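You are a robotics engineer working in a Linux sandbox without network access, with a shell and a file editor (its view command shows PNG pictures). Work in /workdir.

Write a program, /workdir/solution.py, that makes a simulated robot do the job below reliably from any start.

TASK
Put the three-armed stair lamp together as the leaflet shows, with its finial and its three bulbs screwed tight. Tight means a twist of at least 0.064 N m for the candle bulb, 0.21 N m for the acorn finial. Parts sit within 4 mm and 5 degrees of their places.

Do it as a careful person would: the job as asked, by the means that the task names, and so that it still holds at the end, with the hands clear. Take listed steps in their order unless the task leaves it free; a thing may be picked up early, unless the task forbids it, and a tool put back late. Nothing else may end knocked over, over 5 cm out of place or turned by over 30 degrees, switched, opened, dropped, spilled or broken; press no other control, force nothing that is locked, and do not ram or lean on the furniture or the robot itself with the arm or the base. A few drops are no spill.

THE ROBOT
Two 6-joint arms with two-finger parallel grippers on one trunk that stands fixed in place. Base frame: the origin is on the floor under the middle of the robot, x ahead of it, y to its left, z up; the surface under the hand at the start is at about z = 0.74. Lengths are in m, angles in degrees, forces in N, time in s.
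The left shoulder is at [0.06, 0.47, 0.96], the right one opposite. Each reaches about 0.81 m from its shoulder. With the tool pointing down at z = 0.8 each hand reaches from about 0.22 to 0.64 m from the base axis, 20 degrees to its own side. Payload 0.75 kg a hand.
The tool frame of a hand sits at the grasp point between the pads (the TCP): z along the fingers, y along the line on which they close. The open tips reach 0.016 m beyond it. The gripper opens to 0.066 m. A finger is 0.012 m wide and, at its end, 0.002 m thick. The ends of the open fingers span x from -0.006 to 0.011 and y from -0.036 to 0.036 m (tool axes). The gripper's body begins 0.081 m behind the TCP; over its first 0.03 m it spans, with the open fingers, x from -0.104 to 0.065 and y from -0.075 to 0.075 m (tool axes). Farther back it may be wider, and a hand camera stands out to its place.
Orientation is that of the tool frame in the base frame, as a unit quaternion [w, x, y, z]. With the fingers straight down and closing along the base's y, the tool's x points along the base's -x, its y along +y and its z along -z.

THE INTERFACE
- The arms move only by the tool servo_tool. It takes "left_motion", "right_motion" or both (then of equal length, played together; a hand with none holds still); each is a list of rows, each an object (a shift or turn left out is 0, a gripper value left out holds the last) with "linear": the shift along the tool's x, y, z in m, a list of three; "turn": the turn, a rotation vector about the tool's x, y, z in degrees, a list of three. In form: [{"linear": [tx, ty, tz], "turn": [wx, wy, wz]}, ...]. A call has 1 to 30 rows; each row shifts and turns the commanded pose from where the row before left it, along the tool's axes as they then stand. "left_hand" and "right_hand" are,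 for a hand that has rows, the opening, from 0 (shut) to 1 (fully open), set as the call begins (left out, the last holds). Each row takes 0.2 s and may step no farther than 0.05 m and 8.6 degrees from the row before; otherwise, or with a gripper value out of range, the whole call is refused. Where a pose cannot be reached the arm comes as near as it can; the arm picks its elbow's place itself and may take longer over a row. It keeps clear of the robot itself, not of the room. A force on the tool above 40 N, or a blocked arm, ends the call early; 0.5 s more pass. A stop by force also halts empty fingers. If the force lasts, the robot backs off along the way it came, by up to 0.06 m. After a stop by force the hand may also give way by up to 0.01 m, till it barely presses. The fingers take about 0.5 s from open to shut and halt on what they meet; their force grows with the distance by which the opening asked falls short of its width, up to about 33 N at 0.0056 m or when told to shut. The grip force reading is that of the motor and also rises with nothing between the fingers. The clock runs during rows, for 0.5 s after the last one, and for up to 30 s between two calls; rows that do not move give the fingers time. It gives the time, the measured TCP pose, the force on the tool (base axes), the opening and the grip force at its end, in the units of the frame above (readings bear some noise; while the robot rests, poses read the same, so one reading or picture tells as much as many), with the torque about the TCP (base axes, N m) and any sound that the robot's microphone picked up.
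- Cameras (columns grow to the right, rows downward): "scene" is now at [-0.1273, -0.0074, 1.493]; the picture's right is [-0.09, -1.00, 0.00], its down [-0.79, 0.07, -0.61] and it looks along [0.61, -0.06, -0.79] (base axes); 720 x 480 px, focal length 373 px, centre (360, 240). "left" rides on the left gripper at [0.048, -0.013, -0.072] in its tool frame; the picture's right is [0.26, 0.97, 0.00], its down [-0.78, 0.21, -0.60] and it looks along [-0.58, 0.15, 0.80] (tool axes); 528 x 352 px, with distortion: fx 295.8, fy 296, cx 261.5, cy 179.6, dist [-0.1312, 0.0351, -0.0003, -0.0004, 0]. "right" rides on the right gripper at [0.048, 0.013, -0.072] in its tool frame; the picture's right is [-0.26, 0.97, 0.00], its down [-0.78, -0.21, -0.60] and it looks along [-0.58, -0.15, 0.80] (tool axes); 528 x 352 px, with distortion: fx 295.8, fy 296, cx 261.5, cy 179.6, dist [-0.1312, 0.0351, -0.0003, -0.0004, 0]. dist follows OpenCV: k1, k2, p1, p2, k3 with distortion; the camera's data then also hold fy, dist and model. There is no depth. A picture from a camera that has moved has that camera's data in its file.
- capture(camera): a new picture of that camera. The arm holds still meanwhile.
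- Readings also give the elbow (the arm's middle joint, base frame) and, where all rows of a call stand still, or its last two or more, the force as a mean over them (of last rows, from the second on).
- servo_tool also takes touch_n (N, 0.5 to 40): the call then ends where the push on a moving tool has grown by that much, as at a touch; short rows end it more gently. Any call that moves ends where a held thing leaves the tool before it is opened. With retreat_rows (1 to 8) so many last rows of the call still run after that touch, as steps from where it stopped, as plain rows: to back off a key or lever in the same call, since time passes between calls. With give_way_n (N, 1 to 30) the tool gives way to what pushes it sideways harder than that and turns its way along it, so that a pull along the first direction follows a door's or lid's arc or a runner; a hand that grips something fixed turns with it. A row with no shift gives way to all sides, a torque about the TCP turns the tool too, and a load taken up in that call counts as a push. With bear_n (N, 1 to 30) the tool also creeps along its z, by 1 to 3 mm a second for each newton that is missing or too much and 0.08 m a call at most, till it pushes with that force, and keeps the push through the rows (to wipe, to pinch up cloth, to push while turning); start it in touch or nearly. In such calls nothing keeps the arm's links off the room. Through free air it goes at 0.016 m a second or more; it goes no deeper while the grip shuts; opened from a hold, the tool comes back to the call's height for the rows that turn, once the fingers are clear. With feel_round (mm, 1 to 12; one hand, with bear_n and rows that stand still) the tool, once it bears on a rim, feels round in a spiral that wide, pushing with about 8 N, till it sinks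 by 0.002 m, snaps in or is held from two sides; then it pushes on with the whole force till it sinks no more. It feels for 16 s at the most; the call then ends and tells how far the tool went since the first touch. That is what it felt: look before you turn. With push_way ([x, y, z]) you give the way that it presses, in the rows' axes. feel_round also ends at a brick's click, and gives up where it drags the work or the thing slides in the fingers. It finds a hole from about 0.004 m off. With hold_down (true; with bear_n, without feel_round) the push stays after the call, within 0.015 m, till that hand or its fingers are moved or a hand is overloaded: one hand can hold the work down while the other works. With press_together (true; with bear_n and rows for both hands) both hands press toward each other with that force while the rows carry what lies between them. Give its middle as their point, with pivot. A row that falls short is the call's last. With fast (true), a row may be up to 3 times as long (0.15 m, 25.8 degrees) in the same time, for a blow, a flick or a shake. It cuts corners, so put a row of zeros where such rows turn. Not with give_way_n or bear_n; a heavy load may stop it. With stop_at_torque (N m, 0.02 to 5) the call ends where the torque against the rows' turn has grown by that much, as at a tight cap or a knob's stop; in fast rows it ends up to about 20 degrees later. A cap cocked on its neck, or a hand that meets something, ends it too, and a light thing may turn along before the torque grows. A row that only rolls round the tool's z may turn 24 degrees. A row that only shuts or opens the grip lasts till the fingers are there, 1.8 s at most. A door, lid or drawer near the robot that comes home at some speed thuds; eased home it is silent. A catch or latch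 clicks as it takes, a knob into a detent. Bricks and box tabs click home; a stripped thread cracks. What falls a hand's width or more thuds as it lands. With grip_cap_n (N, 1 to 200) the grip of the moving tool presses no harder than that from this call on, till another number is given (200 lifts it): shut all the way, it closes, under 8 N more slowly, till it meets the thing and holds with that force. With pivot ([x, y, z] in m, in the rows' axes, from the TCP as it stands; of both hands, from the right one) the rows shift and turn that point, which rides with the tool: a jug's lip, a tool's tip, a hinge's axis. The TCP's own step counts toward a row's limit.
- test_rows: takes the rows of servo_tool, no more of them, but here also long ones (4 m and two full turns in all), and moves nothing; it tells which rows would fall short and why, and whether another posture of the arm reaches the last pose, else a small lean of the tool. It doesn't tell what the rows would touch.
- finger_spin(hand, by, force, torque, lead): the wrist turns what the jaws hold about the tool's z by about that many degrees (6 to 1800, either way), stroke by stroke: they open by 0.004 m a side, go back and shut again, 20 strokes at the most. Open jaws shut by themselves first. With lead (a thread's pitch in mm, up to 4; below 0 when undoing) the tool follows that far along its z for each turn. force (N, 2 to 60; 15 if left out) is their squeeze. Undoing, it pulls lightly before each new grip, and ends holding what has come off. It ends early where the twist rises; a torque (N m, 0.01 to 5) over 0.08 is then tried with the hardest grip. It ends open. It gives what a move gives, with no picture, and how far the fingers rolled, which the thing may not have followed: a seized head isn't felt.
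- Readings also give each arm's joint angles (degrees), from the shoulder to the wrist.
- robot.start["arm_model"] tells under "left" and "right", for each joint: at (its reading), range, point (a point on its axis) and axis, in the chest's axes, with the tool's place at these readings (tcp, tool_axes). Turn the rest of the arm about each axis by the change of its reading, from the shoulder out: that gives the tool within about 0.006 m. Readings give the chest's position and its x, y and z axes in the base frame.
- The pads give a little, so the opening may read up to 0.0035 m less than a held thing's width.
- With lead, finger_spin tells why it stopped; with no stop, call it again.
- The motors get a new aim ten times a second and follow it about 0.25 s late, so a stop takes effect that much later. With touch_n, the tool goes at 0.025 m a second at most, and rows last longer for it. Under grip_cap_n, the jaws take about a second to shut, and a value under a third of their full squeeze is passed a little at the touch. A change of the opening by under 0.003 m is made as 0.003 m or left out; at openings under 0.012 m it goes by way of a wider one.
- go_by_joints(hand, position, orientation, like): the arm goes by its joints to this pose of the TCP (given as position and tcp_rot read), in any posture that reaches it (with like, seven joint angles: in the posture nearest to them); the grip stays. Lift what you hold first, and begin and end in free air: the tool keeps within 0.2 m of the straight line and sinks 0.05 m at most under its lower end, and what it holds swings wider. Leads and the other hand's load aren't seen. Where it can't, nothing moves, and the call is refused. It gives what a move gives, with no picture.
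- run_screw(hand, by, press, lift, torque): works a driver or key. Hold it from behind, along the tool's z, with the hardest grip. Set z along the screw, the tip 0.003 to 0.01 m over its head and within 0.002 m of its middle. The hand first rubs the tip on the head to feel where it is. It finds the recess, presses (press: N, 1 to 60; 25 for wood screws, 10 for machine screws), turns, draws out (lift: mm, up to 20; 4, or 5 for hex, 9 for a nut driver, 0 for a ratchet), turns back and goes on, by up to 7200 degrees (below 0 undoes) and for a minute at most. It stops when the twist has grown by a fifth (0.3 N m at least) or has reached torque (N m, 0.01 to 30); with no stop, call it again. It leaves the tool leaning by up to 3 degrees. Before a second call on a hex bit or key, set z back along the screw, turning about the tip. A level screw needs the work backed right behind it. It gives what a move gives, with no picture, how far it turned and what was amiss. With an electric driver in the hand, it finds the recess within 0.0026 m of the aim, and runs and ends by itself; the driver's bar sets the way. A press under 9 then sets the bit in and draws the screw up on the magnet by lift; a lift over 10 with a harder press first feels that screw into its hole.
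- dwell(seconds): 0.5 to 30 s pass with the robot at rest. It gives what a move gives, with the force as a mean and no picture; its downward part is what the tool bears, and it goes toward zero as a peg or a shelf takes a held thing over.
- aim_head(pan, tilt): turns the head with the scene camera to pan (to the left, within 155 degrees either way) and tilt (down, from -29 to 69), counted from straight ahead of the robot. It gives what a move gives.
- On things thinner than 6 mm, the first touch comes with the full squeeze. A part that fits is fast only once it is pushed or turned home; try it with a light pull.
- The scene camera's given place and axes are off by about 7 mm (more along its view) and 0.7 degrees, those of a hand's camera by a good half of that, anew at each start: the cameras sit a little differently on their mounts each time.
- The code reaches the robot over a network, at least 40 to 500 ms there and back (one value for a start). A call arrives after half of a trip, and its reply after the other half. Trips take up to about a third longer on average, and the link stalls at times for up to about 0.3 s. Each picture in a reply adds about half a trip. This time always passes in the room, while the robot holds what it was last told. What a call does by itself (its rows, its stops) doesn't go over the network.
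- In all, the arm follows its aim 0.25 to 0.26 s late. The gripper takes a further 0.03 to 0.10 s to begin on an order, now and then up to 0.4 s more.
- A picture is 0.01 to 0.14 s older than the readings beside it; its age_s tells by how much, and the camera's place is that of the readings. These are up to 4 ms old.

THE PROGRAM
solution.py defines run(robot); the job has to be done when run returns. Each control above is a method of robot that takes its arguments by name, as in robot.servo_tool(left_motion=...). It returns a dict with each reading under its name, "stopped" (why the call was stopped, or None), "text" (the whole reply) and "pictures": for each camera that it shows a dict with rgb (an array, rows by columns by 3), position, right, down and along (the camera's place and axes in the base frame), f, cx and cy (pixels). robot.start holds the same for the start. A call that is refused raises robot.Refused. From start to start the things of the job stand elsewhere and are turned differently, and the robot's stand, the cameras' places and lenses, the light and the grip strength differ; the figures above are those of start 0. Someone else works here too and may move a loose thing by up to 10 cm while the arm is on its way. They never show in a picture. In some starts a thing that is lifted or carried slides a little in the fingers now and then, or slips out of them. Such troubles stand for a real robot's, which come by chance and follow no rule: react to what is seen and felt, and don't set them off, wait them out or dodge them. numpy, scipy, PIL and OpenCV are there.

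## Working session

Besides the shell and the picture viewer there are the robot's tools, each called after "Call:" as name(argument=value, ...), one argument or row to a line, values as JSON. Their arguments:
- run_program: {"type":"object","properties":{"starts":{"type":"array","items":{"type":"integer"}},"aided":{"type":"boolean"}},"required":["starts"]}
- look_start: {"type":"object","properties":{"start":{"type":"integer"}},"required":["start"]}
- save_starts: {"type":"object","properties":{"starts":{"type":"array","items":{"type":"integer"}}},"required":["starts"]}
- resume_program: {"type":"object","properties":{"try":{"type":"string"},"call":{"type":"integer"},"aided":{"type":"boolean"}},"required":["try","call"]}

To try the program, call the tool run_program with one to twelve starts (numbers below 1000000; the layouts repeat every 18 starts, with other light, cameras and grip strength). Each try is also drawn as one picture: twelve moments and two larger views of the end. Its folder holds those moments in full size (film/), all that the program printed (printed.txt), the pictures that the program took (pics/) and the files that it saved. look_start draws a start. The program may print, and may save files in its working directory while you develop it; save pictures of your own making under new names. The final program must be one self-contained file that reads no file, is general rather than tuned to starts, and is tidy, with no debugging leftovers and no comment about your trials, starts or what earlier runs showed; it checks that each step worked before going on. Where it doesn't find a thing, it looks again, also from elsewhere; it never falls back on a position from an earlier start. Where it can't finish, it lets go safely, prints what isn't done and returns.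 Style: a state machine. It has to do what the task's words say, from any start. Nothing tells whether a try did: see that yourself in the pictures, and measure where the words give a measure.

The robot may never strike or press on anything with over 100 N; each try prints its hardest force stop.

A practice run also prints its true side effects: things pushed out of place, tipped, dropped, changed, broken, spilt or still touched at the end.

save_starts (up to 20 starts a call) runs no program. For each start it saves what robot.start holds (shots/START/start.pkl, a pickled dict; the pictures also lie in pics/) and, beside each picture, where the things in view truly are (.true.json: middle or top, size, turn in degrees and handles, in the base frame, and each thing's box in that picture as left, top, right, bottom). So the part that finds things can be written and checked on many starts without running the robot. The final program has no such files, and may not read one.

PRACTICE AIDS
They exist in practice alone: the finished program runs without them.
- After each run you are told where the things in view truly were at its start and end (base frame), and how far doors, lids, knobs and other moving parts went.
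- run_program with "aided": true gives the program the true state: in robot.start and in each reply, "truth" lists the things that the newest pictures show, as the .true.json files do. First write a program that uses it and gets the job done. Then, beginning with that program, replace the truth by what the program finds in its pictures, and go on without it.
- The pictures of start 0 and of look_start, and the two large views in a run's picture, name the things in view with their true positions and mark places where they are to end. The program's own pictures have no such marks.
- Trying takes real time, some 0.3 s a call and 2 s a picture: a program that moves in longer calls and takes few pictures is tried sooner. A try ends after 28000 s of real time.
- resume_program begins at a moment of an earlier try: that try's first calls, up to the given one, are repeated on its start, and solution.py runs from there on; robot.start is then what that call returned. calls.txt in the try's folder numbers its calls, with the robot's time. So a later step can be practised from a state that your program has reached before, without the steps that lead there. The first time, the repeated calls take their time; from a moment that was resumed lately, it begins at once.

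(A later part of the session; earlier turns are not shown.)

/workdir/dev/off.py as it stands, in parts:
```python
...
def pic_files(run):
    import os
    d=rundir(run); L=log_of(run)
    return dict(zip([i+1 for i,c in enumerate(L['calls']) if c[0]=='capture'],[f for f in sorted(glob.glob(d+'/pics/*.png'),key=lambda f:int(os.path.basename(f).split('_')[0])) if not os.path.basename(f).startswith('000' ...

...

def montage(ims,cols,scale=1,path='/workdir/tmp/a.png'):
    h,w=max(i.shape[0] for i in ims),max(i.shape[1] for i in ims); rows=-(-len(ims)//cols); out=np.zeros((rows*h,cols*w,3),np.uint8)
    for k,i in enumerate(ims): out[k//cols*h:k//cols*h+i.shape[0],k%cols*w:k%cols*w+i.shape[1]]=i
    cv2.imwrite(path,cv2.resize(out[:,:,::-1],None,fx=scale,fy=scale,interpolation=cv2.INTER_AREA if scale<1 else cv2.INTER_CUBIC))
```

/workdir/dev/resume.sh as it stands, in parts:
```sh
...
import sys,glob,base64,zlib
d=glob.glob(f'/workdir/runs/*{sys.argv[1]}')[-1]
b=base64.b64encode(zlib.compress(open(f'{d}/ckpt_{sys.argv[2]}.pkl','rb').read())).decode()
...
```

Call:
run_program(
  starts=[200,201,202,203,204,205,206,207,208,209,210,211],
  aided=false,
)

```text
start 200: the program ran to its end; ended at 2109 s after 1146 calls; force stops 0; side effects: none; picture: runs/039_start200/film.png
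truly, at the start (base frame, m): lamp foot middle [0.5, 0.068, 0.834], turned -180.0 degrees; lamp arm middle [0.497, 0.438, 0.771], turned -147.0 degrees; fluted shade middle [0.324, -0.114, 0.78], turned -110.0 degrees; lamp arm middle [0.506, 0.298, 0.779], turned -13.0 degrees; fluted shade middle [0.515, -0.206, 0.78], turned -102.0 degrees; lamp arm middle [0.321, 0.212, 0.771], turned -109.0 degrees; fluted shade middle [0.582, -0.114, 0.78], turned 35.0 degrees; hub cover middle [0.335, 0.408, 0.754], turned -26.0 degrees; turned column middle [0.356, 0.512, 0.77], turned 24.0 degrees; candle bulb middle [0.365, -0.026, 0.753], turned -73.0 degrees; candle bulb middle [0.303, -0.237, 0.753], turned -59.0 degrees; candle bulb middle [0.305, 0.078, 0.753], turned 163.0 degrees; acorn finial middle [0.577, -0.307, 0.754], turned 26.0 degrees; arm holder middle [0.486, 0.285, 0.757], turned -84.0 degrees; bulb holder middle [0.44, -0.15, 0.75], turned -90.0 degrees; leaflet middle [0.686, 0.158, 0.873], turned -89.0 degrees
truly, at the end (base frame, m): lamp foot middle [0.363, 0.096, 0.834], turned 175.0 degrees; lamp arm middle [0.304, 0.14, 0.824], turned 143.0 degrees; fluted shade middle [0.462, 0.143, 0.865], turned 48.0 degrees; lamp arm middle [0.43, 0.128, 0.824], turned 26.0 degrees; fluted shade middle [0.276, 0.162, 0.865], turned 12.0 degrees; lamp arm middle [0.356, 0.023, 0.824], turned -95.0 degrees; fluted shade middle [0.353, -0.013, 0.865], turned 15.0 degrees; hub cover middle [0.364, 0.096, 0.842], turned -60.0 degrees; turned column middle [0.363, 0.096, 0.886], turned -22.0 degrees; candle bulb middle [0.275, 0.161, 0.879], turned -118.0 degrees; candle bulb middle [0.462, 0.143, 0.879], turned -91.0 degrees; candle bulb middle [0.353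, -0.012, 0.879], turned -90.0 degrees; acorn finial middle [0.363, 0.096, 0.935], turned -160.0 degrees; arm holder middle [0.486, 0.285, 0.757], turned -84.0 degrees; bulb holder middle [0.44, -0.15, 0.75], turned -90.0 degrees
Setback: the shade does not find its way in.
Setback: the shade does not find its way in.
The lamp is together.

start 201: the program ran to its end; ended at 1617 s after 990 calls; force stops 0; side effects: none; picture: runs/039_start201/film.png
truly, at the start (base frame, m): lamp foot middle [0.478, -0.056, 0.834], turned -175.0 degrees; lamp arm middle [0.534, 0.471, 0.771], turned 132.0 degrees; fluted shade middle [0.587, -0.435, 0.78], turned -66.0 degrees; lamp arm middle [0.5, 0.308, 0.785], turned -3.0 degrees; fluted shade middle [0.323, -0.21, 0.78], turned -28.0 degrees; lamp arm middle [0.495, 0.228, 0.785], turned -3.0 degrees; fluted shade middle [0.474, -0.44, 0.78], turned -93.0 degrees; hub cover middle [0.388, 0.108, 0.754], turned 29.0 degrees; turned column middle [0.355, 0.347, 0.77], turned -175.0 degrees; candle bulb middle [0.33, -0.085, 0.753], turned 153.0 degrees; candle bulb middle [0.61, -0.324, 0.753], turned -8.0 degrees; candle bulb middle [0.327, -0.362, 0.753], turned 149.0 degrees; acorn finial middle [0.618, -0.235, 0.754], turned -15.0 degrees; bulb holder middle [0.44, -0.25, 0.75], turned -90.0 degrees
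truly, at the end (base frame, m): lamp foot middle [0.347, 0.088, 0.834], turned -174.0 degrees; lamp arm middle [0.28, 0.119, 0.824], turned 155.0 degrees; fluted shade middle [0.354, -0.021, 0.865], turned -170.0 degrees; lamp arm middle [0.352, 0.014, 0.824], turned -86.0 degrees; fluted shade middle [0.436, 0.151, 0.865], turned -83.0 degrees; lamp arm middle [0.408, 0.13, 0.824], turned 34.0 degrees; fluted shade middle [0.249, 0.135, 0.865], turned -178.0 degrees; hub cover middle [0.347, 0.088, 0.842], turned -6.0 degrees; turned column middle [0.347, 0.088, 0.886], turned 146.0 degrees; candle bulb middle [0.437, 0.15, 0.879], turned 72.0 degrees; candle bulb middle [0.248, 0.135, 0.879], turned -159.0 degrees; candle bulb middle [0.355, -0.021, 0.879], turned -52.0 degrees; acorn finial middle [0.347, 0.088, 0.935], turned 169.0 degrees; arm holder middle [0.494, 0.308, 0.757], turned -93.0 degrees; bulb holder middle [0.44, -0.25, 0.75], turned -90.0 degrees
The lamp is together.

start 202: the program ran to its end; ended at 1906 s after 1029 calls; force stops 0; side effects: none; picture: runs/039_start202/film.png
truly, at the start (base frame, m): lamp foot middle [0.502, 0.116, 0.834], turned -96.0 degrees; lamp arm middle [0.532, 0.587, 0.771], turned -83.0 degrees; fluted shade middle [0.532, -0.027, 0.78], turned 49.0 degrees; lamp arm middle [0.523, 0.428, 0.779], turned -98.0 degrees; fluted shade middle [0.329, -0.226, 0.78], turned -43.0 degrees; lamp arm middle [0.39, 0.543, 0.771], turned 48.0 degrees; fluted shade middle [0.604, -0.134, 0.78], turned 178.0 degrees; hub cover middle [0.327, 0.306, 0.754], turned -3.0 degrees; turned column middle [0.43, 0.259, 0.77], turned -61.0 degrees; candle bulb middle [0.369, -0.011, 0.753], turned -69.0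 degrees; candle bulb middle [0.361, -0.097, 0.753], turned -87.0 degrees; candle bulb middle [0.456, -0.317, 0.753], turned 140.0 degrees; acorn finial middle [0.531, -0.173, 0.754], turned 4.0 degrees; bulb holder middle [0.44, -0.15, 0.75], turned -90.0 degrees; arm holder middle [0.47, 0.416, 0.757], turned -94.0 degrees
truly, at the end (base frame, m): lamp foot middle [0.381, 0.117, 0.834], turned -82.0 degrees; lamp arm middle [0.352, 0.05, 0.824], turned -114.0 degrees; fluted shade middle [0.316, 0.205, 0.865], turned -125.0 degrees; lamp arm middle [0.454, 0.128, 0.824], turned 8.0 degrees; fluted shade middle [0.488, 0.133, 0.865], turned -52.0 degrees; lamp arm middle [0.337, 0.177, 0.824], turned 126.0 degrees; fluted shade middle [0.338, 0.017, 0.865], turned 140.0 degrees; hub cover middle [0.382, 0.117, 0.842], turned -11.0 degrees; turned column middle [0.381, 0.117, 0.886], turned -120.0 degrees; candle bulb middle [0.338, 0.017, 0.879], turned -157.0 degrees; candle bulb middle [0.489, 0.133, 0.879], turned 81.0 degrees; candle bulb middle [0.316, 0.205, 0.879], turned -135.0 degrees; acorn finial middle [0.381, 0.117, 0.935], turned 156.0 degrees; arm holder middle [0.47, 0.416, 0.757], turned -94.0 degrees; bulb holder middle [0.44, -0.15, 0.75], turned -90.0 degrees
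Setback: the shade does not seem to sit in its place.
The lamp is together.

start 203: the program ran to its end; ended at 1568 s after 947 calls; force stops 0; side effects: none; picture: runs/039_start203/film.png
truly, at the start (base frame, m): lamp foot middle [0.506, 0.113, 0.834], turned 178.0 degrees; lamp arm middle [0.343, 0.5, 0.771], turned -71.0 degrees; fluted shade middle [0.553, -0.227, 0.78], turned 77.0 degrees; lamp arm middle [0.493, 0.5, 0.771], turned 180.0 degrees; fluted shade middle [0.335, -0.338, 0.78], turned -90.0 degrees; lamp arm middle [0.359, 0.277, 0.771], turned 90.0 degrees; fluted shade middle [0.665, -0.246, 0.78], turned -138.0 degrees; hub cover middle [0.321, 0.147, 0.754], turned 170.0 degrees; turned column middle [0.389, 0.369, 0.77], turned 85.0 degrees; candle bulb middle [0.348, -0.245, 0.753], turned 157.0 degrees; candle bulb middle [0.409, -0.022, 0.753], turned 159.0 degrees; candle bulb middle [0.554, -0.358, 0.753], turned 33.0 degrees; acorn finial middle [0.318, -0.099, 0.754], turned 56.0 degrees; bulb holder middle [0.44, -0.2, 0.75], turned -90.0 degrees; arm holder middle [0.489, 0.35, 0.757], turned -90.0 degrees
truly, at the end (base frame, m): lamp foot middle [0.366, 0.151, 0.834], turned -173.0 degrees; lamp arm middle [0.424, 0.196, 0.824], turned 38.0 degrees; fluted shade middle [0.266, 0.194, 0.865], turned -157.0 degrees; lamp arm middle [0.298, 0.18, 0.824], turned 157.0 degrees; fluted shade middle [0.452, 0.218, 0.865], turned -96.0 degrees; lamp arm middle [0.374, 0.077, 0.824], turned -84.0 degrees; fluted shade middle [0.377, 0.043, 0.865], turned -101.0 degrees; hub cover middle [0.366, 0.151, 0.842], turned 166.0 degrees; turned column middle [0.365, 0.151, 0.886], turned 61.0 degrees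; candle bulb middle [0.452, 0.218, 0.879], turned 62.0 degrees; candle bulb middle [0.378, 0.042, 0.879], turned -39.0 degrees; candle bulb middle [0.266, 0.194, 0.879], turned -84.0 degrees; acorn finial middle [0.366, 0.151, 0.935], turned -27.0 degrees; arm holder middle [0.489, 0.35, 0.757], turned -90.0 degrees; bulb holder middle [0.44, -0.2, 0.75], turned -90.0 degrees
The lamp is together.

start 204: the program ran to its end; ended at 1665 s after 1005 calls; force stops 0; side effects: none; picture: runs/039_start204/film.png
truly, at the start (base frame, m): lamp foot middle [0.492, -0.005, 0.834], turned -99.0 degrees; lamp arm middle [0.416, 0.457, 0.759], turned -101.0 degrees; fluted shade middle [0.58, -0.196, 0.78], turned 145.0 degrees; lamp arm middle [0.585, 0.418, 0.771], turned 168.0 degrees; fluted shade middle [0.339, -0.21, 0.78], turned -61.0 degrees; lamp arm middle [0.514, 0.215, 0.785], turned 2.0 degrees; fluted shade middle [0.478, -0.452, 0.78], turned -169.0 degrees; hub cover middle [0.365, 0.249, 0.754], turned -149.0 degrees; turned column middle [0.307, 0.388, 0.77], turned 160.0 degrees; candle bulb middle [0.323, -0.365, 0.753], turned 103.0 degrees; candle bulb middle [0.534, -0.321, 0.753], turned -10.0 degrees; candle bulb middle [0.334, -0.037, 0.753], turned -89.0 degrees; acorn finial middle [0.331, 0.1, 0.754], turned 144.0 degrees; bulb holder middle [0.44, -0.25, 0.75], turned -90.0 degrees; arm holder middle [0.506, 0.295, 0.757], turned -88.0 degrees
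truly, at the end (base frame, m): lamp foot middle [0.344, 0.099, 0.834], turned -103.0 degrees; lamp arm middle [0.416, 0.083, 0.824], turned -12.0 degrees; fluted shade middle [0.27, 0.019, 0.865], turned 175.0 degrees; lamp arm middle [0.322, 0.17, 0.825], turned 107.0 degrees; fluted shade middle [0.451, 0.076, 0.865], turned 152.0 degrees; lamp arm middle [0.294, 0.045, 0.824], turned -133.0 degrees; fluted shade middle [0.312, 0.204, 0.866], turned -137.0 degrees; hub cover middle [0.345, 0.099, 0.842], turned -174.0 degrees; turned column middle [0.344, 0.099, 0.886], turned 129.0 degrees; candle bulb middle [0.451, 0.076, 0.879], turned -125.0 degrees; candle bulb middle [0.27, 0.019, 0.879], turned -46.0 degrees; candle bulb middle [0.312, 0.203, 0.879], turned -142.0 degrees; acorn finial middle [0.344, 0.099, 0.935], turned 149.0 degrees; bulb holder middle [0.44, -0.25, 0.75], turned -90.0 degrees; arm holder middle [0.506, 0.294, 0.757], turned -88.0 degrees
Setback: the right arm did not get where it was sent: None.
The lamp is together.

start 205: the program ran to its end; ended at 1923 s after 957 calls; force stops 0; side effects: none; picture: runs/039_start205/film.png
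truly, at the start (base frame, m): lamp foot middle [0.515, 0.154, 0.834], turned -9.0 degrees; lamp arm middle [0.63, 0.538, 0.771], turned -162.0 degrees; fluted shade middle [0.572, -0.051, 0.78], turned -132.0 degrees; lamp arm middle [0.412, 0.298, 0.771], turned 23.0 degrees; fluted shade middle [0.556, -0.307, 0.78], turned -179.0 degrees; lamp arm middle [0.473, 0.57, 0.771], turned -31.0 degrees; fluted shade middle [0.404, -0.154, 0.78], turned 168.0 degrees; hub cover middle [0.377, 0.146, 0.754], turned 89.0 degrees; turned column middle [0.401, 0.421, 0.77], turned -34.0 degrees; candle bulb middle [0.412, -0.071, 0.753], turned -103.0 degrees; candle bulb middle [0.433, 0.015, 0.753], turned -66.0 degrees; candle bulb middle [0.356, 0.025, 0.753], turned 70.0 degrees; acorn finial middle [0.494, 0.02, 0.754], turned -180.0 degrees; bulb holder middle [0.49, -0.15, 0.75], turned -90.0 degrees; arm holder middle [0.538, 0.396, 0.757], turned -91.0 degrees; leaflet middle [0.737, 0.207, 0.873], turned -87.0 degrees
truly, at the end (base frame, m): lamp foot middle [0.426, 0.21, 0.834], turned -12.0 degrees; lamp arm middle [0.442, 0.282, 0.824], turned 78.0 degrees; fluted shade middle [0.508, 0.139, 0.865], turned -69.0 degrees; lamp arm middle [0.482, 0.161, 0.824], turned -41.0 degrees; fluted shade middle [0.322, 0.179, 0.865], turned 74.0 degrees; lamp arm middle [0.356, 0.188, 0.824], turned -163.0 degrees; fluted shade middle [0.448, 0.318, 0.865], turned 99.0 degrees; hub cover middle [0.427, 0.21, 0.842], turned -153.0 degrees; turned column middle [0.427, 0.21, 0.886], turned -63.0 degrees; candle bulb middle [0.322, 0.178, 0.879], turned -111.0 degrees; candle bulb middle [0.449, 0.317, 0.879], turned 49.0 degrees; candle bulb middle [0.508, 0.138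, 0.879], turned 67.0 degrees; acorn finial middle [0.426, 0.21, 0.935], turned -14.0 degrees; arm holder middle [0.538, 0.396, 0.757], turned -91.0 degrees
Setback: no room to set the shade in as it is held.
Setback: no free way for the right hand.
Setback: no free way for the right hand.
Setback: no free way for the right hand.
Setback: no free way for the right hand.
Setback: no free way for the right hand.
The lamp is together.

start 206: the program ran to its end; ended at 2214 s after 1199 calls; force stops 0; side effects: none; picture: runs/039_start206/film.png
truly, at the start (base frame, m): lamp foot middle [0.435, 0.135, 0.834], turned 19.0 degrees; lamp arm middle [0.537, 0.522, 0.763], turned -33.0 degrees; fluted shade middle [0.301, -0.3, 0.78], turned 53.0 degrees; lamp arm middle [0.457, 0.431, 0.785], turned -6.0 degrees; fluted shade middle [0.43, -0.363, 0.78], turned -46.0 degrees; lamp arm middle [0.449, 0.352, 0.785], turned -6.0 degrees; fluted shade middle [0.585, -0.209, 0.78], turned -167.0 degrees; hub cover middle [0.286, 0.31, 0.754], turned -52.0 degrees; turned column middle [0.306, 0.501, 0.77], turned 174.0 degrees; candle bulb middle [0.478, -0.206, 0.753], turned 137.0 degrees; candle bulb middle [0.411, -0.28, 0.753], turned -77.0 degrees; candle bulb middle [0.27, 0.052, 0.753], turned 135.0 degrees; acorn finial middle [0.308, -0.166, 0.754], turned 39.0 degrees; bulb holder middle [0.39, -0.15, 0.75], turned -90.0 degrees; leaflet middle [0.654, 0.13, 0.873], turned -90.0 degrees; arm holder middle [0.451, 0.432, 0.757], turned -96.0 degrees
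truly, at the end (base frame, m): lamp foot middle [0.318, 0.115, 0.834], turned 20.0 degrees; lamp arm middle [0.294, 0.184, 0.824], turned 109.0 degrees; fluted shade middle [0.425, 0.098, 0.865], turned -107.0 degrees; lamp arm middle [0.27, 0.059, 0.824], turned -131.0 degrees; fluted shade middle [0.282, 0.217, 0.865], turned -29.0 degrees; lamp arm middle [0.391, 0.103, 0.824], turned -9.0 degrees; fluted shade middle [0.247, 0.033, 0.865], turned 121.0 degrees; hub cover middle [0.318, 0.114, 0.842], turned -63.0 degrees; turned column middle [0.319, 0.114, 0.886], turned 118.0 degrees; candle bulb middle [0.283, 0.218, 0.879], turned -174.0 degrees; candle bulb middle [0.426, 0.097, 0.879], turned 43.0 degrees; candle bulb middle [0.247, 0.032, 0.879], turned -84.0 degrees; acorn finial middle [0.318, 0.115, 0.935], turned 149.0 degrees; arm holder middle [0.451, 0.432, 0.757], turned -96.0 degrees; bulb holder middle [0.39, -0.15, 0.75], turned -90.0 degrees
Setback: the shade does not find its way in.
The lamp is together.

start 207: the program ran to its end; ended at 1496 s after 937 calls; force stops 0; side effects: none; picture: runs/039_start207/film.png
truly, at the start (base frame, m): lamp foot middle [0.498, 0.066, 0.834], turned -100.0 degrees; lamp arm middle [0.444, 0.505, 0.771], turned 42.0 degrees; fluted shade middle [0.526, -0.126, 0.78], turned 11.0 degrees; lamp arm middle [0.47, 0.339, 0.785], turned -16.0 degrees; fluted shade middle [0.422, -0.416, 0.78], turned -81.0 degrees; lamp arm middle [0.448, 0.262, 0.785], turned -16.0 degrees; fluted shade middle [0.691, -0.336, 0.78], turned -44.0 degrees; hub cover middle [0.33, 0.017, 0.754], turned -82.0 degrees; turned column middle [0.608, 0.377, 0.77], turned -19.0 degrees; candle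 bulb middle [0.631, -0.231, 0.753], turned -69.0 degrees; candle bulb middle [0.376, -0.093, 0.753], turned 72.0 degrees; candle bulb middle [0.522, -0.332, 0.753], turned 49.0 degrees; acorn finial middle [0.314, -0.211, 0.754], turned 9.0 degrees; bulb holder middle [0.44, -0.25, 0.75], turned -90.0 degrees; arm holder middle [0.465, 0.34, 0.757], turned -106.0 degrees; leaflet middle [0.704, 0.03, 0.873], turned -90.0 degrees
truly, at the end (base frame, m): lamp foot middle [0.334, 0.093, 0.834], turned -102.0 degrees; lamp arm middle [0.309, 0.163, 0.824], turned 110.0 degrees; fluted shade middle [0.258, 0.013, 0.865], turned 56.0 degrees; lamp arm middle [0.284, 0.039, 0.824], turned -133.0 degrees; fluted shade middle [0.44, 0.07, 0.865], turned 148.0 degrees; lamp arm middle [0.406, 0.077, 0.824], turned -12.0 degrees; fluted shade middle [0.298, 0.196, 0.865], turned -58.0 degrees; hub cover middle [0.333, 0.093, 0.842], turned -156.0 degrees; turned column middle [0.333, 0.092, 0.886], turned -64.0 degrees; candle bulb middle [0.259, 0.013, 0.879], turned -55.0 degrees; candle bulb middle [0.441, 0.07, 0.879], turned -81.0 degrees; candle bulb middle [0.298, 0.196, 0.879], turned -150.0 degrees; acorn finial middle [0.334, 0.093, 0.935], turned 94.0 degrees; arm holder middle [0.465, 0.341, 0.757], turned -106.0 degrees; bulb holder middle [0.44, -0.25, 0.75], turned -90.0 degrees
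Setback: the left arm did not get where it was sent: stopped (left hand): the held thing left the tool; the commanded pose is now the measured one.
The lamp is together.

start 208: the program ran to its end; ended at 1679 s after 1030 calls; force stops 0; side effects: none; picture: runs/039_start208/film.png
truly, at the start (base frame, m): lamp foot middle [0.51, 0.002, 0.834], turned 15.0 degrees; lamp arm middle [0.613, 0.447, 0.771], turned 81.0 degrees; fluted shade middle [0.64, -0.414, 0.78], turned 10.0 degrees; lamp arm middle [0.548, 0.281, 0.779], turned -3.0 degrees; fluted shade middle [0.598, -0.155, 0.78], turned 125.0 degrees; lamp arm middle [0.379, 0.46, 0.771], turned -2.0 degrees; fluted shade middle [0.715, -0.272, 0.78], turned -140.0 degrees; hub cover middle [0.397, 0.161, 0.754], turned 4.0 degrees; turned column middle [0.594, 0.137, 0.77], turned 32.0 degrees; candle bulb middle [0.481, -0.384, 0.753], turned -81.0 degrees; candle bulb middle [0.599, -0.316, 0.753], turned 67.0 degrees; candle bulb middle [0.412, -0.248, 0.753], turned -130.0 degrees; acorn finial middle [0.386, 0.032, 0.754], turned -123.0 degrees; bulb holder middle [0.49, -0.25, 0.75], turned -90.0 degrees; arm holder middle [0.511, 0.338, 0.757], turned -90.0 degrees
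truly, at the end (base frame, m): lamp foot middle [0.384, 0.159, 0.834], turned 18.0 degrees; lamp arm middle [0.361, 0.229, 0.824], turned 107.0 degrees; fluted shade middle [0.35, 0.263, 0.865], turned -79.0 degrees; lamp arm middle [0.333, 0.105, 0.824], turned -134.0 degrees; fluted shade middle [0.309, 0.08, 0.865], turned 171.0 degrees; lamp arm middle [0.456, 0.144, 0.824], turned -11.0 degrees; fluted shade middle [0.491, 0.137, 0.865], turned -57.0 degrees; hub cover middle [0.384, 0.159, 0.842], turned 56.0 degrees; turned column middle [0.384, 0.158, 0.886], turned 70.0 degrees; candle bulb middle [0.351, 0.263, 0.879], turned 20.0 degrees; candle bulb middle [0.309, 0.079, 0.879], turned -51.0 degrees; candle bulb middle [0.491, 0.137, 0.879], turned -108.0 degrees; acorn finial middle [0.384, 0.159, 0.935], turned 166.0 degrees; arm holder middle [0.511, 0.338, 0.757], turned -90.0 degrees; bulb holder middle [0.49, -0.25, 0.75], turned -90.0 degrees
Setback: the left hand was stopped: stopped in row 9 (left hand): the held thing left the tool; the commanded pose is now the measured one.
Setback: the left hand was stopped: stopped in row 6 (left hand): the held thing left the tool; the commanded pose is now the measured one.
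The lamp is together.

start 209: the program ran to its end; ended at 1650 s after 1006 calls; force stops 0; side effects: none; picture: runs/039_start209/film.png
truly, at the start (base frame, m): lamp foot middle [0.413, 0.089, 0.834], turned 88.0 degrees; lamp arm middle [0.495, 0.467, 0.763], turned -72.0 degrees; fluted shade middle [0.358, -0.08, 0.78], turned 3.0 degrees; lamp arm middle [0.507, 0.318, 0.785], turned -1.0 degrees; fluted shade middle [0.554, -0.215, 0.78], turned 153.0 degrees; lamp arm middle [0.505, 0.238, 0.785], turned -1.0 degrees; fluted shade middle [0.348, -0.42, 0.78], turned 53.0 degrees; hub cover middle [0.353, 0.274, 0.754], turned -93.0 degrees; turned column middle [0.294, 0.093, 0.77], turned -70.0 degrees; candle bulb middle [0.484, -0.02, 0.753], turned -102.0 degrees; candle bulb middle [0.457, -0.069, 0.753], turned 138.0 degrees; candle bulb middle [0.735, -0.26, 0.753], turned 132.0 degrees; acorn finial middle [0.355, -0.202, 0.754], turned 28.0 degrees; bulb holder middle [0.44, -0.25, 0.75], turned -90.0 degrees; arm holder middle [0.501, 0.318, 0.757], turned -91.0 degrees; leaflet middle [0.688, 0.058, 0.873], turned -90.0 degrees
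truly, at the end (base frame, m): lamp foot middle [0.372, 0.142, 0.834], turned 80.0 degrees; lamp arm middle [0.421, 0.197, 0.824], turned 48.0 degrees; fluted shade middle [0.444, 0.224, 0.865], turned 126.0 degrees; lamp arm middle [0.3, 0.156, 0.824], turned 169.0 degrees; fluted shade middle [0.409, 0.039, 0.865], turned -127.0 degrees; lamp arm middle [0.396, 0.072, 0.824], turned -71.0 degrees; fluted shade middle [0.265, 0.162, 0.865], turned -79.0 degrees; hub cover middle [0.372, 0.142, 0.842], turned -140.0 degrees; turned column middle [0.373, 0.142, 0.886], turned -4.0 degrees; candle bulb middle [0.408, 0.038, 0.879], turned -61.0 degrees; candle bulb middle [0.444, 0.223, 0.879], turned 87.0 degrees; candle bulb middle [0.265, 0.163, 0.879], turned -75.0 degrees; acorn finial middle [0.372, 0.142, 0.935], turned 133.0 degrees; arm holder middle [0.501, 0.318, 0.757], turned -91.0 degrees; bulb holder middle [0.44, -0.25, 0.75], turned -90.0 degrees
The lamp is together.

start 210: the program ran to its end; ended at 1893 s after 1175 calls; force stops 0; side effects: none; picture: runs/039_start210/film.png
truly, at the start (base frame, m): lamp foot middle [0.413, 0.08, 0.834], turned 115.0 degrees; lamp arm middle [0.428, 0.544, 0.771], turned -140.0 degrees; fluted shade middle [0.259, -0.119, 0.78], turned -97.0 degrees; lamp arm middle [0.437, 0.368, 0.785], turned -6.0 degrees; fluted shade middle [0.583, -0.216, 0.78], turned -152.0 degrees; lamp arm middle [0.538, 0.481, 0.771], turned -85.0 degrees; fluted shade middle [0.288, -0.267, 0.78], turned 153.0 degrees; hub cover middle [0.286, 0.348, 0.754], turned -104.0 degrees; turned column middle [0.278, 0.246, 0.77], turned 36.0 degrees; candle bulb middle [0.51, -0.362, 0.753], turned -180.0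 degrees; candle bulb middle [0.264, -0.004, 0.753], turned 108.0 degrees; candle bulb middle [0.487, -0.231, 0.753], turned 167.0 degrees; acorn finial middle [0.352, -0.362, 0.754], turned -91.0 degrees; bulb holder middle [0.39, -0.2, 0.75], turned -90.0 degrees; leaflet middle [0.641, 0.078, 0.873], turned -92.0 degrees; arm holder middle [0.431, 0.369, 0.757], turned -96.0 degrees
truly, at the end (base frame, m): lamp foot middle [0.348, 0.147, 0.834], turned 119.0 degrees; lamp arm middle [0.411, 0.108, 0.824], turned -32.0 degrees; fluted shade middle [0.441, 0.091, 0.865], turned -4.0 degrees; lamp arm middle [0.284, 0.112, 0.824], turned -151.0 degrees; fluted shade middle [0.254, 0.095, 0.865], turned -156.0 degrees; lamp arm middle [0.35, 0.221, 0.824], turned 88.0 degrees; fluted shade middle [0.351, 0.255, 0.865], turned 18.0 degrees; hub cover middle [0.348, 0.147, 0.842], turned 175.0 degrees; turned column middle [0.348, 0.147, 0.886], turned 81.0 degrees; candle bulb middle [0.441, 0.09, 0.879], turned -127.0 degrees; candle bulb middle [0.253, 0.095, 0.879], turned 42.0 degrees; candle bulb middle [0.352, 0.256, 0.879], turned 7.0 degrees; acorn finial middle [0.348, 0.147, 0.935], turned 162.0 degrees; arm holder middle [0.431, 0.369, 0.757], turned -96.0 degrees; bulb holder middle [0.388, -0.203, 0.75], turned -90.0 degrees
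Setback: the shade does not show in the fingers as it should.
Setback: the shade does not show in the fingers as it should.
Setback: the shade does not show in the fingers as it should.
The lamp is together.

start 211: the program ran to its end; ended at 2542 s after 1299 calls; force stops 0; side effects: none; picture: runs/039_start211/film.png
truly, at the start (base frame, m): lamp foot middle [0.487, 0.113, 0.834], turned -99.0 degrees; lamp arm middle [0.561, 0.499, 0.779], turned -92.0 degrees; fluted shade middle [0.335, 0.03, 0.78], turned -22.0 degrees; lamp arm middle [0.352, 0.285, 0.771], turned -129.0 degrees; fluted shade middle [0.329, -0.257, 0.78], turned 63.0 degrees; lamp arm middle [0.521, 0.279, 0.779], turned 4.0 degrees; fluted shade middle [0.555, -0.056, 0.78], turned -90.0 degrees; hub cover middle [0.311, 0.136, 0.754], turned -87.0 degrees; turned column middle [0.35, 0.422, 0.77], turned 72.0 degrees; candle bulb middle [0.465, -0.038, 0.753], turned 172.0 degrees; candle bulb middle [0.343, -0.072, 0.753], turned -15.0 degrees; candle bulb middle [0.343, -0.155, 0.753], turned -65.0 degrees; acorn finial middle [0.456, -0.387, 0.754], turned -22.0 degrees; bulb holder middle [0.44, -0.2, 0.75], turned -90.0 degrees; arm holder middle [0.503, 0.386, 0.757], turned -83.0 degrees; leaflet middle [0.704, 0.08, 0.873], turned -90.0 degrees
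truly, at the end (base frame, m): lamp foot middle [0.348, 0.104, 0.834], turned -95.0 degrees; lamp arm middle [0.306, 0.043, 0.823], turned -125.0 degrees; fluted shade middle [0.302, 0.203, 0.863], turned -114.0 degrees; lamp arm middle [0.422, 0.097, 0.823], turned -5.0 degrees; fluted shade middle [0.458, 0.093, 0.863], turned -90.0 degrees; lamp arm middle [0.317, 0.171, 0.823], turned 115.0 degrees; fluted shade middle [0.284, 0.014, 0.863], turned 17.0 degrees; hub cover middle [0.348, 0.104, 0.842], turned 178.0 degrees; turned column middle [0.536, 0.193, 0.752], turned 106.0 degrees; candle bulb middle [0.302, 0.204, 0.877], turned -111.0 degrees; candle bulb middle [0.284, 0.013, 0.877], turned -7.0 degrees; candle bulb middle [0.458, 0.094, 0.877], turned -107.0 degrees; acorn finial middle [0.348, 0.104, 0.935], turned -14.0 degrees; arm holder middle [0.503, 0.38, 0.757], turned -83.0 degrees; bulb holder middle [0.44, -0.2, 0.75], turned -90.0 degrees
Setback: the fingers did not close on the arm as they should.
Setback: the fingers did not close on the arm as they should.
Setback: the right arm did not get where it was sent: stopped (right hand): the held thing left the tool; the commanded pose is now the measured one.
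Setback: the right arm cannot follow that path.
Setback: the finial lies otherwise than it seemed.
Setback: the finial lies otherwise than it seemed.
Setback: the finial does not seem to sit in its place.
Setback: the left hand has run into something.
Setback: the left hand has run into something.
Setback: the left hand has run into something.
Setback: the left hand has run into something.
Setback: the left hand has run into something.
Setback: the left hand has run into something.
Setback: the shade does not find its way in.
The lamp is together.
```

```bash
cd /workdir; ls runs/039_start211 runs/039_start211/pics | head -20; ls runs/039_start211/pics | wc -l; head -c 900 runs/039_start211/calls.txt; echo; grep -n -i 'left the tool' runs/039_start211/calls.txt | cut -c1-200; cat runs/039_start211/printed.txt | head -20 | cut -c1-160
```

```text
runs/039_start211:
calls.txt
film
film.png
pics
printed.txt
solution.py

runs/039_start211/pics:
000_left.json
000_left.png
000_right.json
000_right.png
000_scene.json
000_scene.png
005_scene.json
005_scene.png
009_left.json
009_left.png
010_left.json
596
1 3.8 s go_by_joints
2 5.8 s go_by_joints
3 7.4 s aim_head
4 7.8 s capture
5 37.5 s servo_tool
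6 39.2 s go_by_joints
7 39.6 s capture
8 40.5 s capture
9 42.4 s go_by_joints
10 42.9 s capture
11 43.5 s capture
12 45.5 s go_by_joints
13 47.0 s go_by_joints
14 48.5 s servo_tool
15 50.2 s go_by_joints
16 50.6 s capture
17 51.4 s capture
18 53.3 s go_by_joints
19 53.8 s capture
20 54.4 s capture
21 56.7 s go_by_joints
22 58.3 s aim_head
23 58.8 s capture
24 64.5 s go_by_joints
25 64.9 s capture
26 67.8 s go_by_joints
27 68.2 s capture
28 72.2 s go_by_joints
29 72.6 s capture
30 74.9 s go_by_joints
31 75.3 s capture
32 78.5 s go_by_joints
33 78.9 s capture
34 82.0 s go_by_joints
35 83.9 s go_by_joints
36 85.5 s go_by_joints
37 87.0 s go_by_joints
38 87.4 s capture
39 90.2 s go_by_joints
40 91.6 s go_by_joints
41 92.0 s capture
42 95.0 s go_by_joints
43 95.4 s capture
44 98.0 s go_by_joints
45 
Setback: the fingers did not close on the arm as they should.
Setback: the fingers did not close on the arm as they should.
Setback: the right arm did not get where it was sent: stopped (right hand): the held thing left the tool; the commanded pose is now the measured one.
Setback: the right arm cannot follow that path.
Setback: the finial lies otherwise than it seemed.
Setback: the finial lies otherwise than it seemed.
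Setback: the finial does not seem to sit in its place.
Setback: the left hand has run into something.
Setback: the left hand has run into something.
Setback: the left hand has run into something.
Setback: the left hand has run into something.
Setback: the left hand has run into something.
Setback: the left hand has run into something.
Setback: the shade does not find its way in.
The lamp is together.
```

View /workdir/runs/039_start211/film.png

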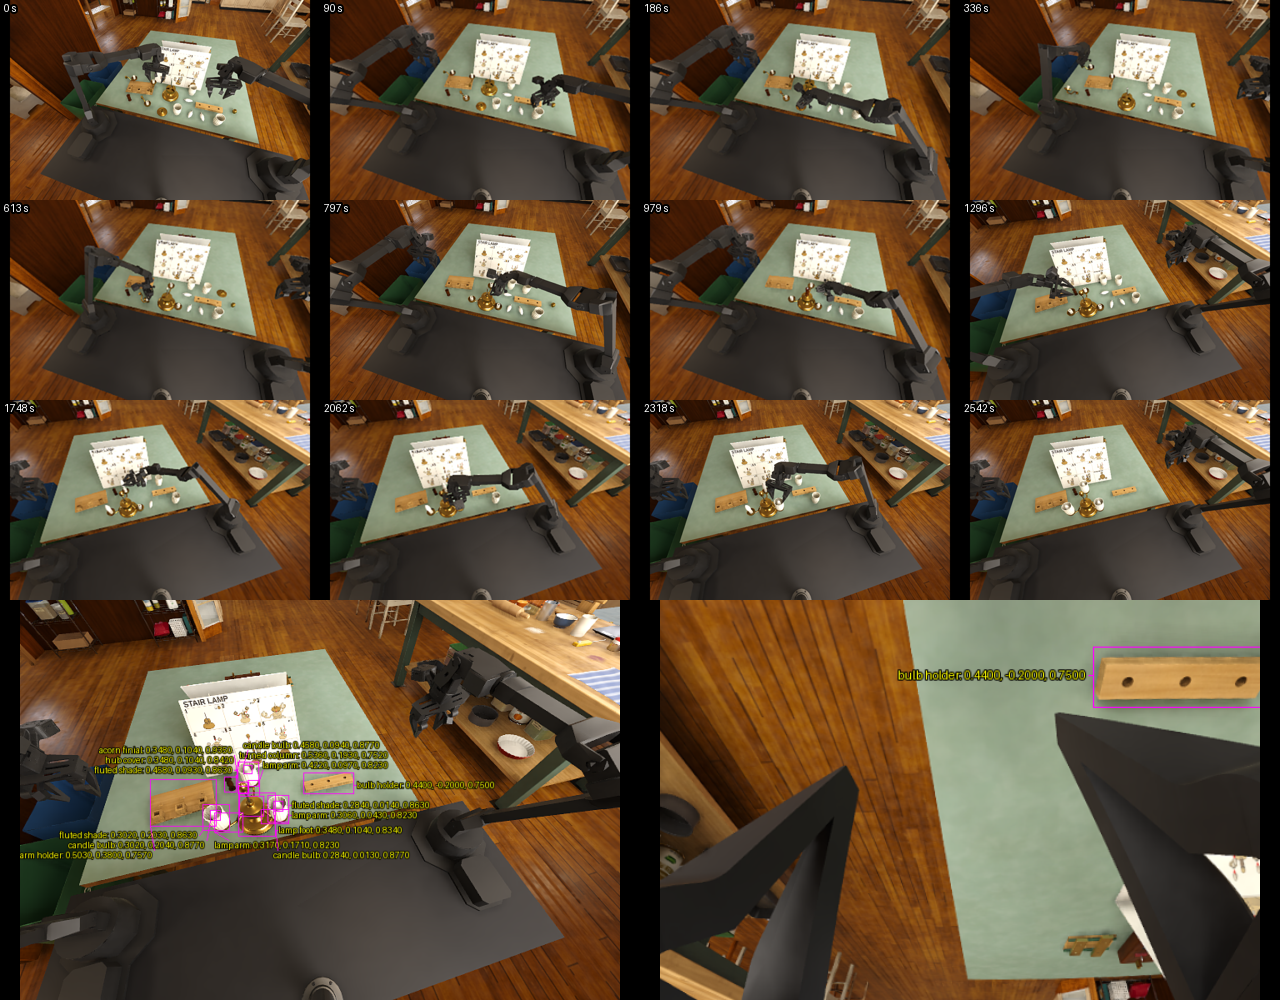

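```bash
cd /workdir; cat > dev/sheet.py <<'EOF'
# sheet.py RUN t0 t1 [cols] [scale] [step]: the program's pictures between two robot times -> tmp/a.png
import sys,glob,os,cv2,numpy as np
d=glob.glob(f'/workdir/runs/*{sys.argv[1]}')[-1]; t0,t1=map(float,sys.argv[2:4]); cols=int(sys.argv[4]); sc=float(sys.argv[5]); step=int(sys.argv[6]) if len(sys.argv)>6 else 1
caps=[(int(w[0]),float(w[1])) for w in map(str.split,open(d+'/calls.txt')) if w[3]=='capture']
files=[f for f in sorted(glob.glob(d+'/pics/*.png'),key=lambda f:int(os.path.basename(f).split('_')[0])) if not os.path.basename(f).startswith('000')]
ims=[]
for (c,t),f in list(zip(caps,files)):
    if t0<=t<=t1:
        im=cv2.resize(cv2.imread(f),(int(528*sc),int(352*sc)),interpolation=cv2.INTER_AREA); cv2.putText(im,f'{c} {t:.0f}s {os.path.basename(f).split("_")[1][0]}',(2,13),0,0.45,(0,255,255),1); ims.append(im)
ims=ims[::step]; h,w=ims[0].shape[:2]; out=np.zeros((-(-len(ims)//cols)*h,cols*w,3),np.uint8)
for k,i in enumerate(ims): out[k//cols*h:k//cols*h+h,k%cols*w:k%cols*w+w]=i
cv2.imwrite('/workdir/tmp/a.png',out); print(len(ims))
EOF
rm -f tmp/a.png; python3 dev/sheet.py 039_start211 770 1130 8 0.45
```

```text
45
```

View /workdir/tmp/a.png

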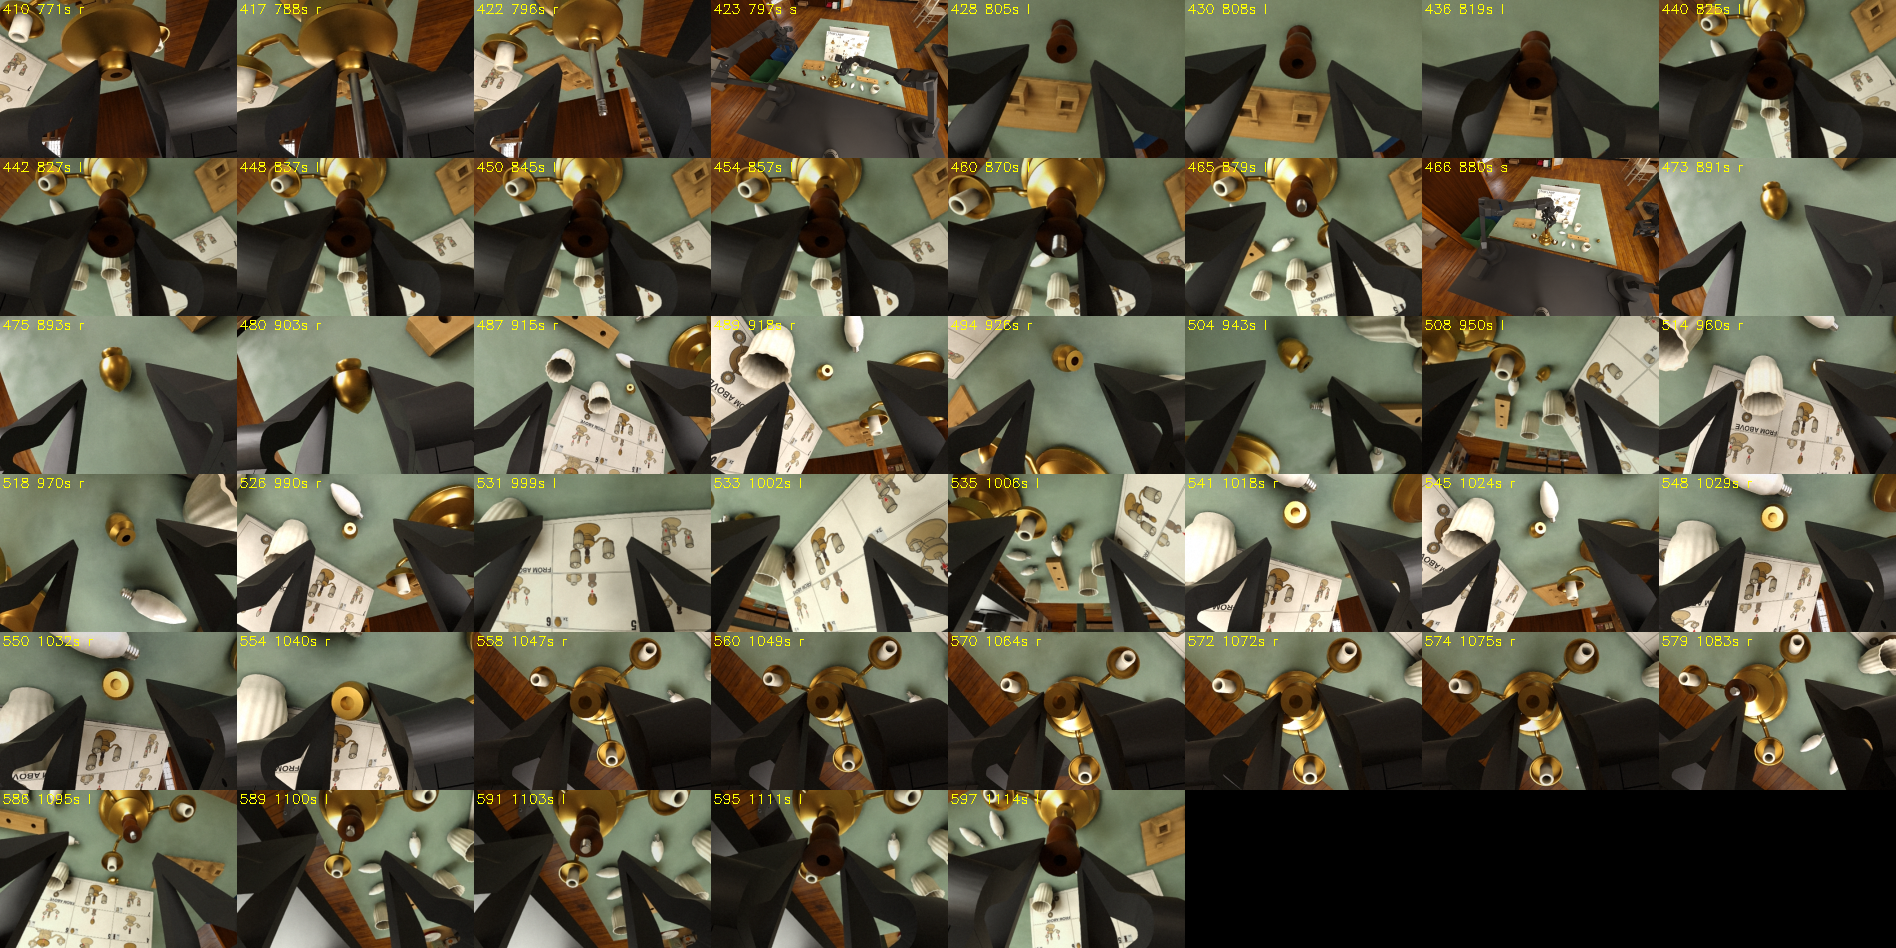

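```bash
cd /workdir; rm -f tmp/a.png; python3 dev/sheet.py 039_start211 1112 1560 8 0.45
```

```text
40
```

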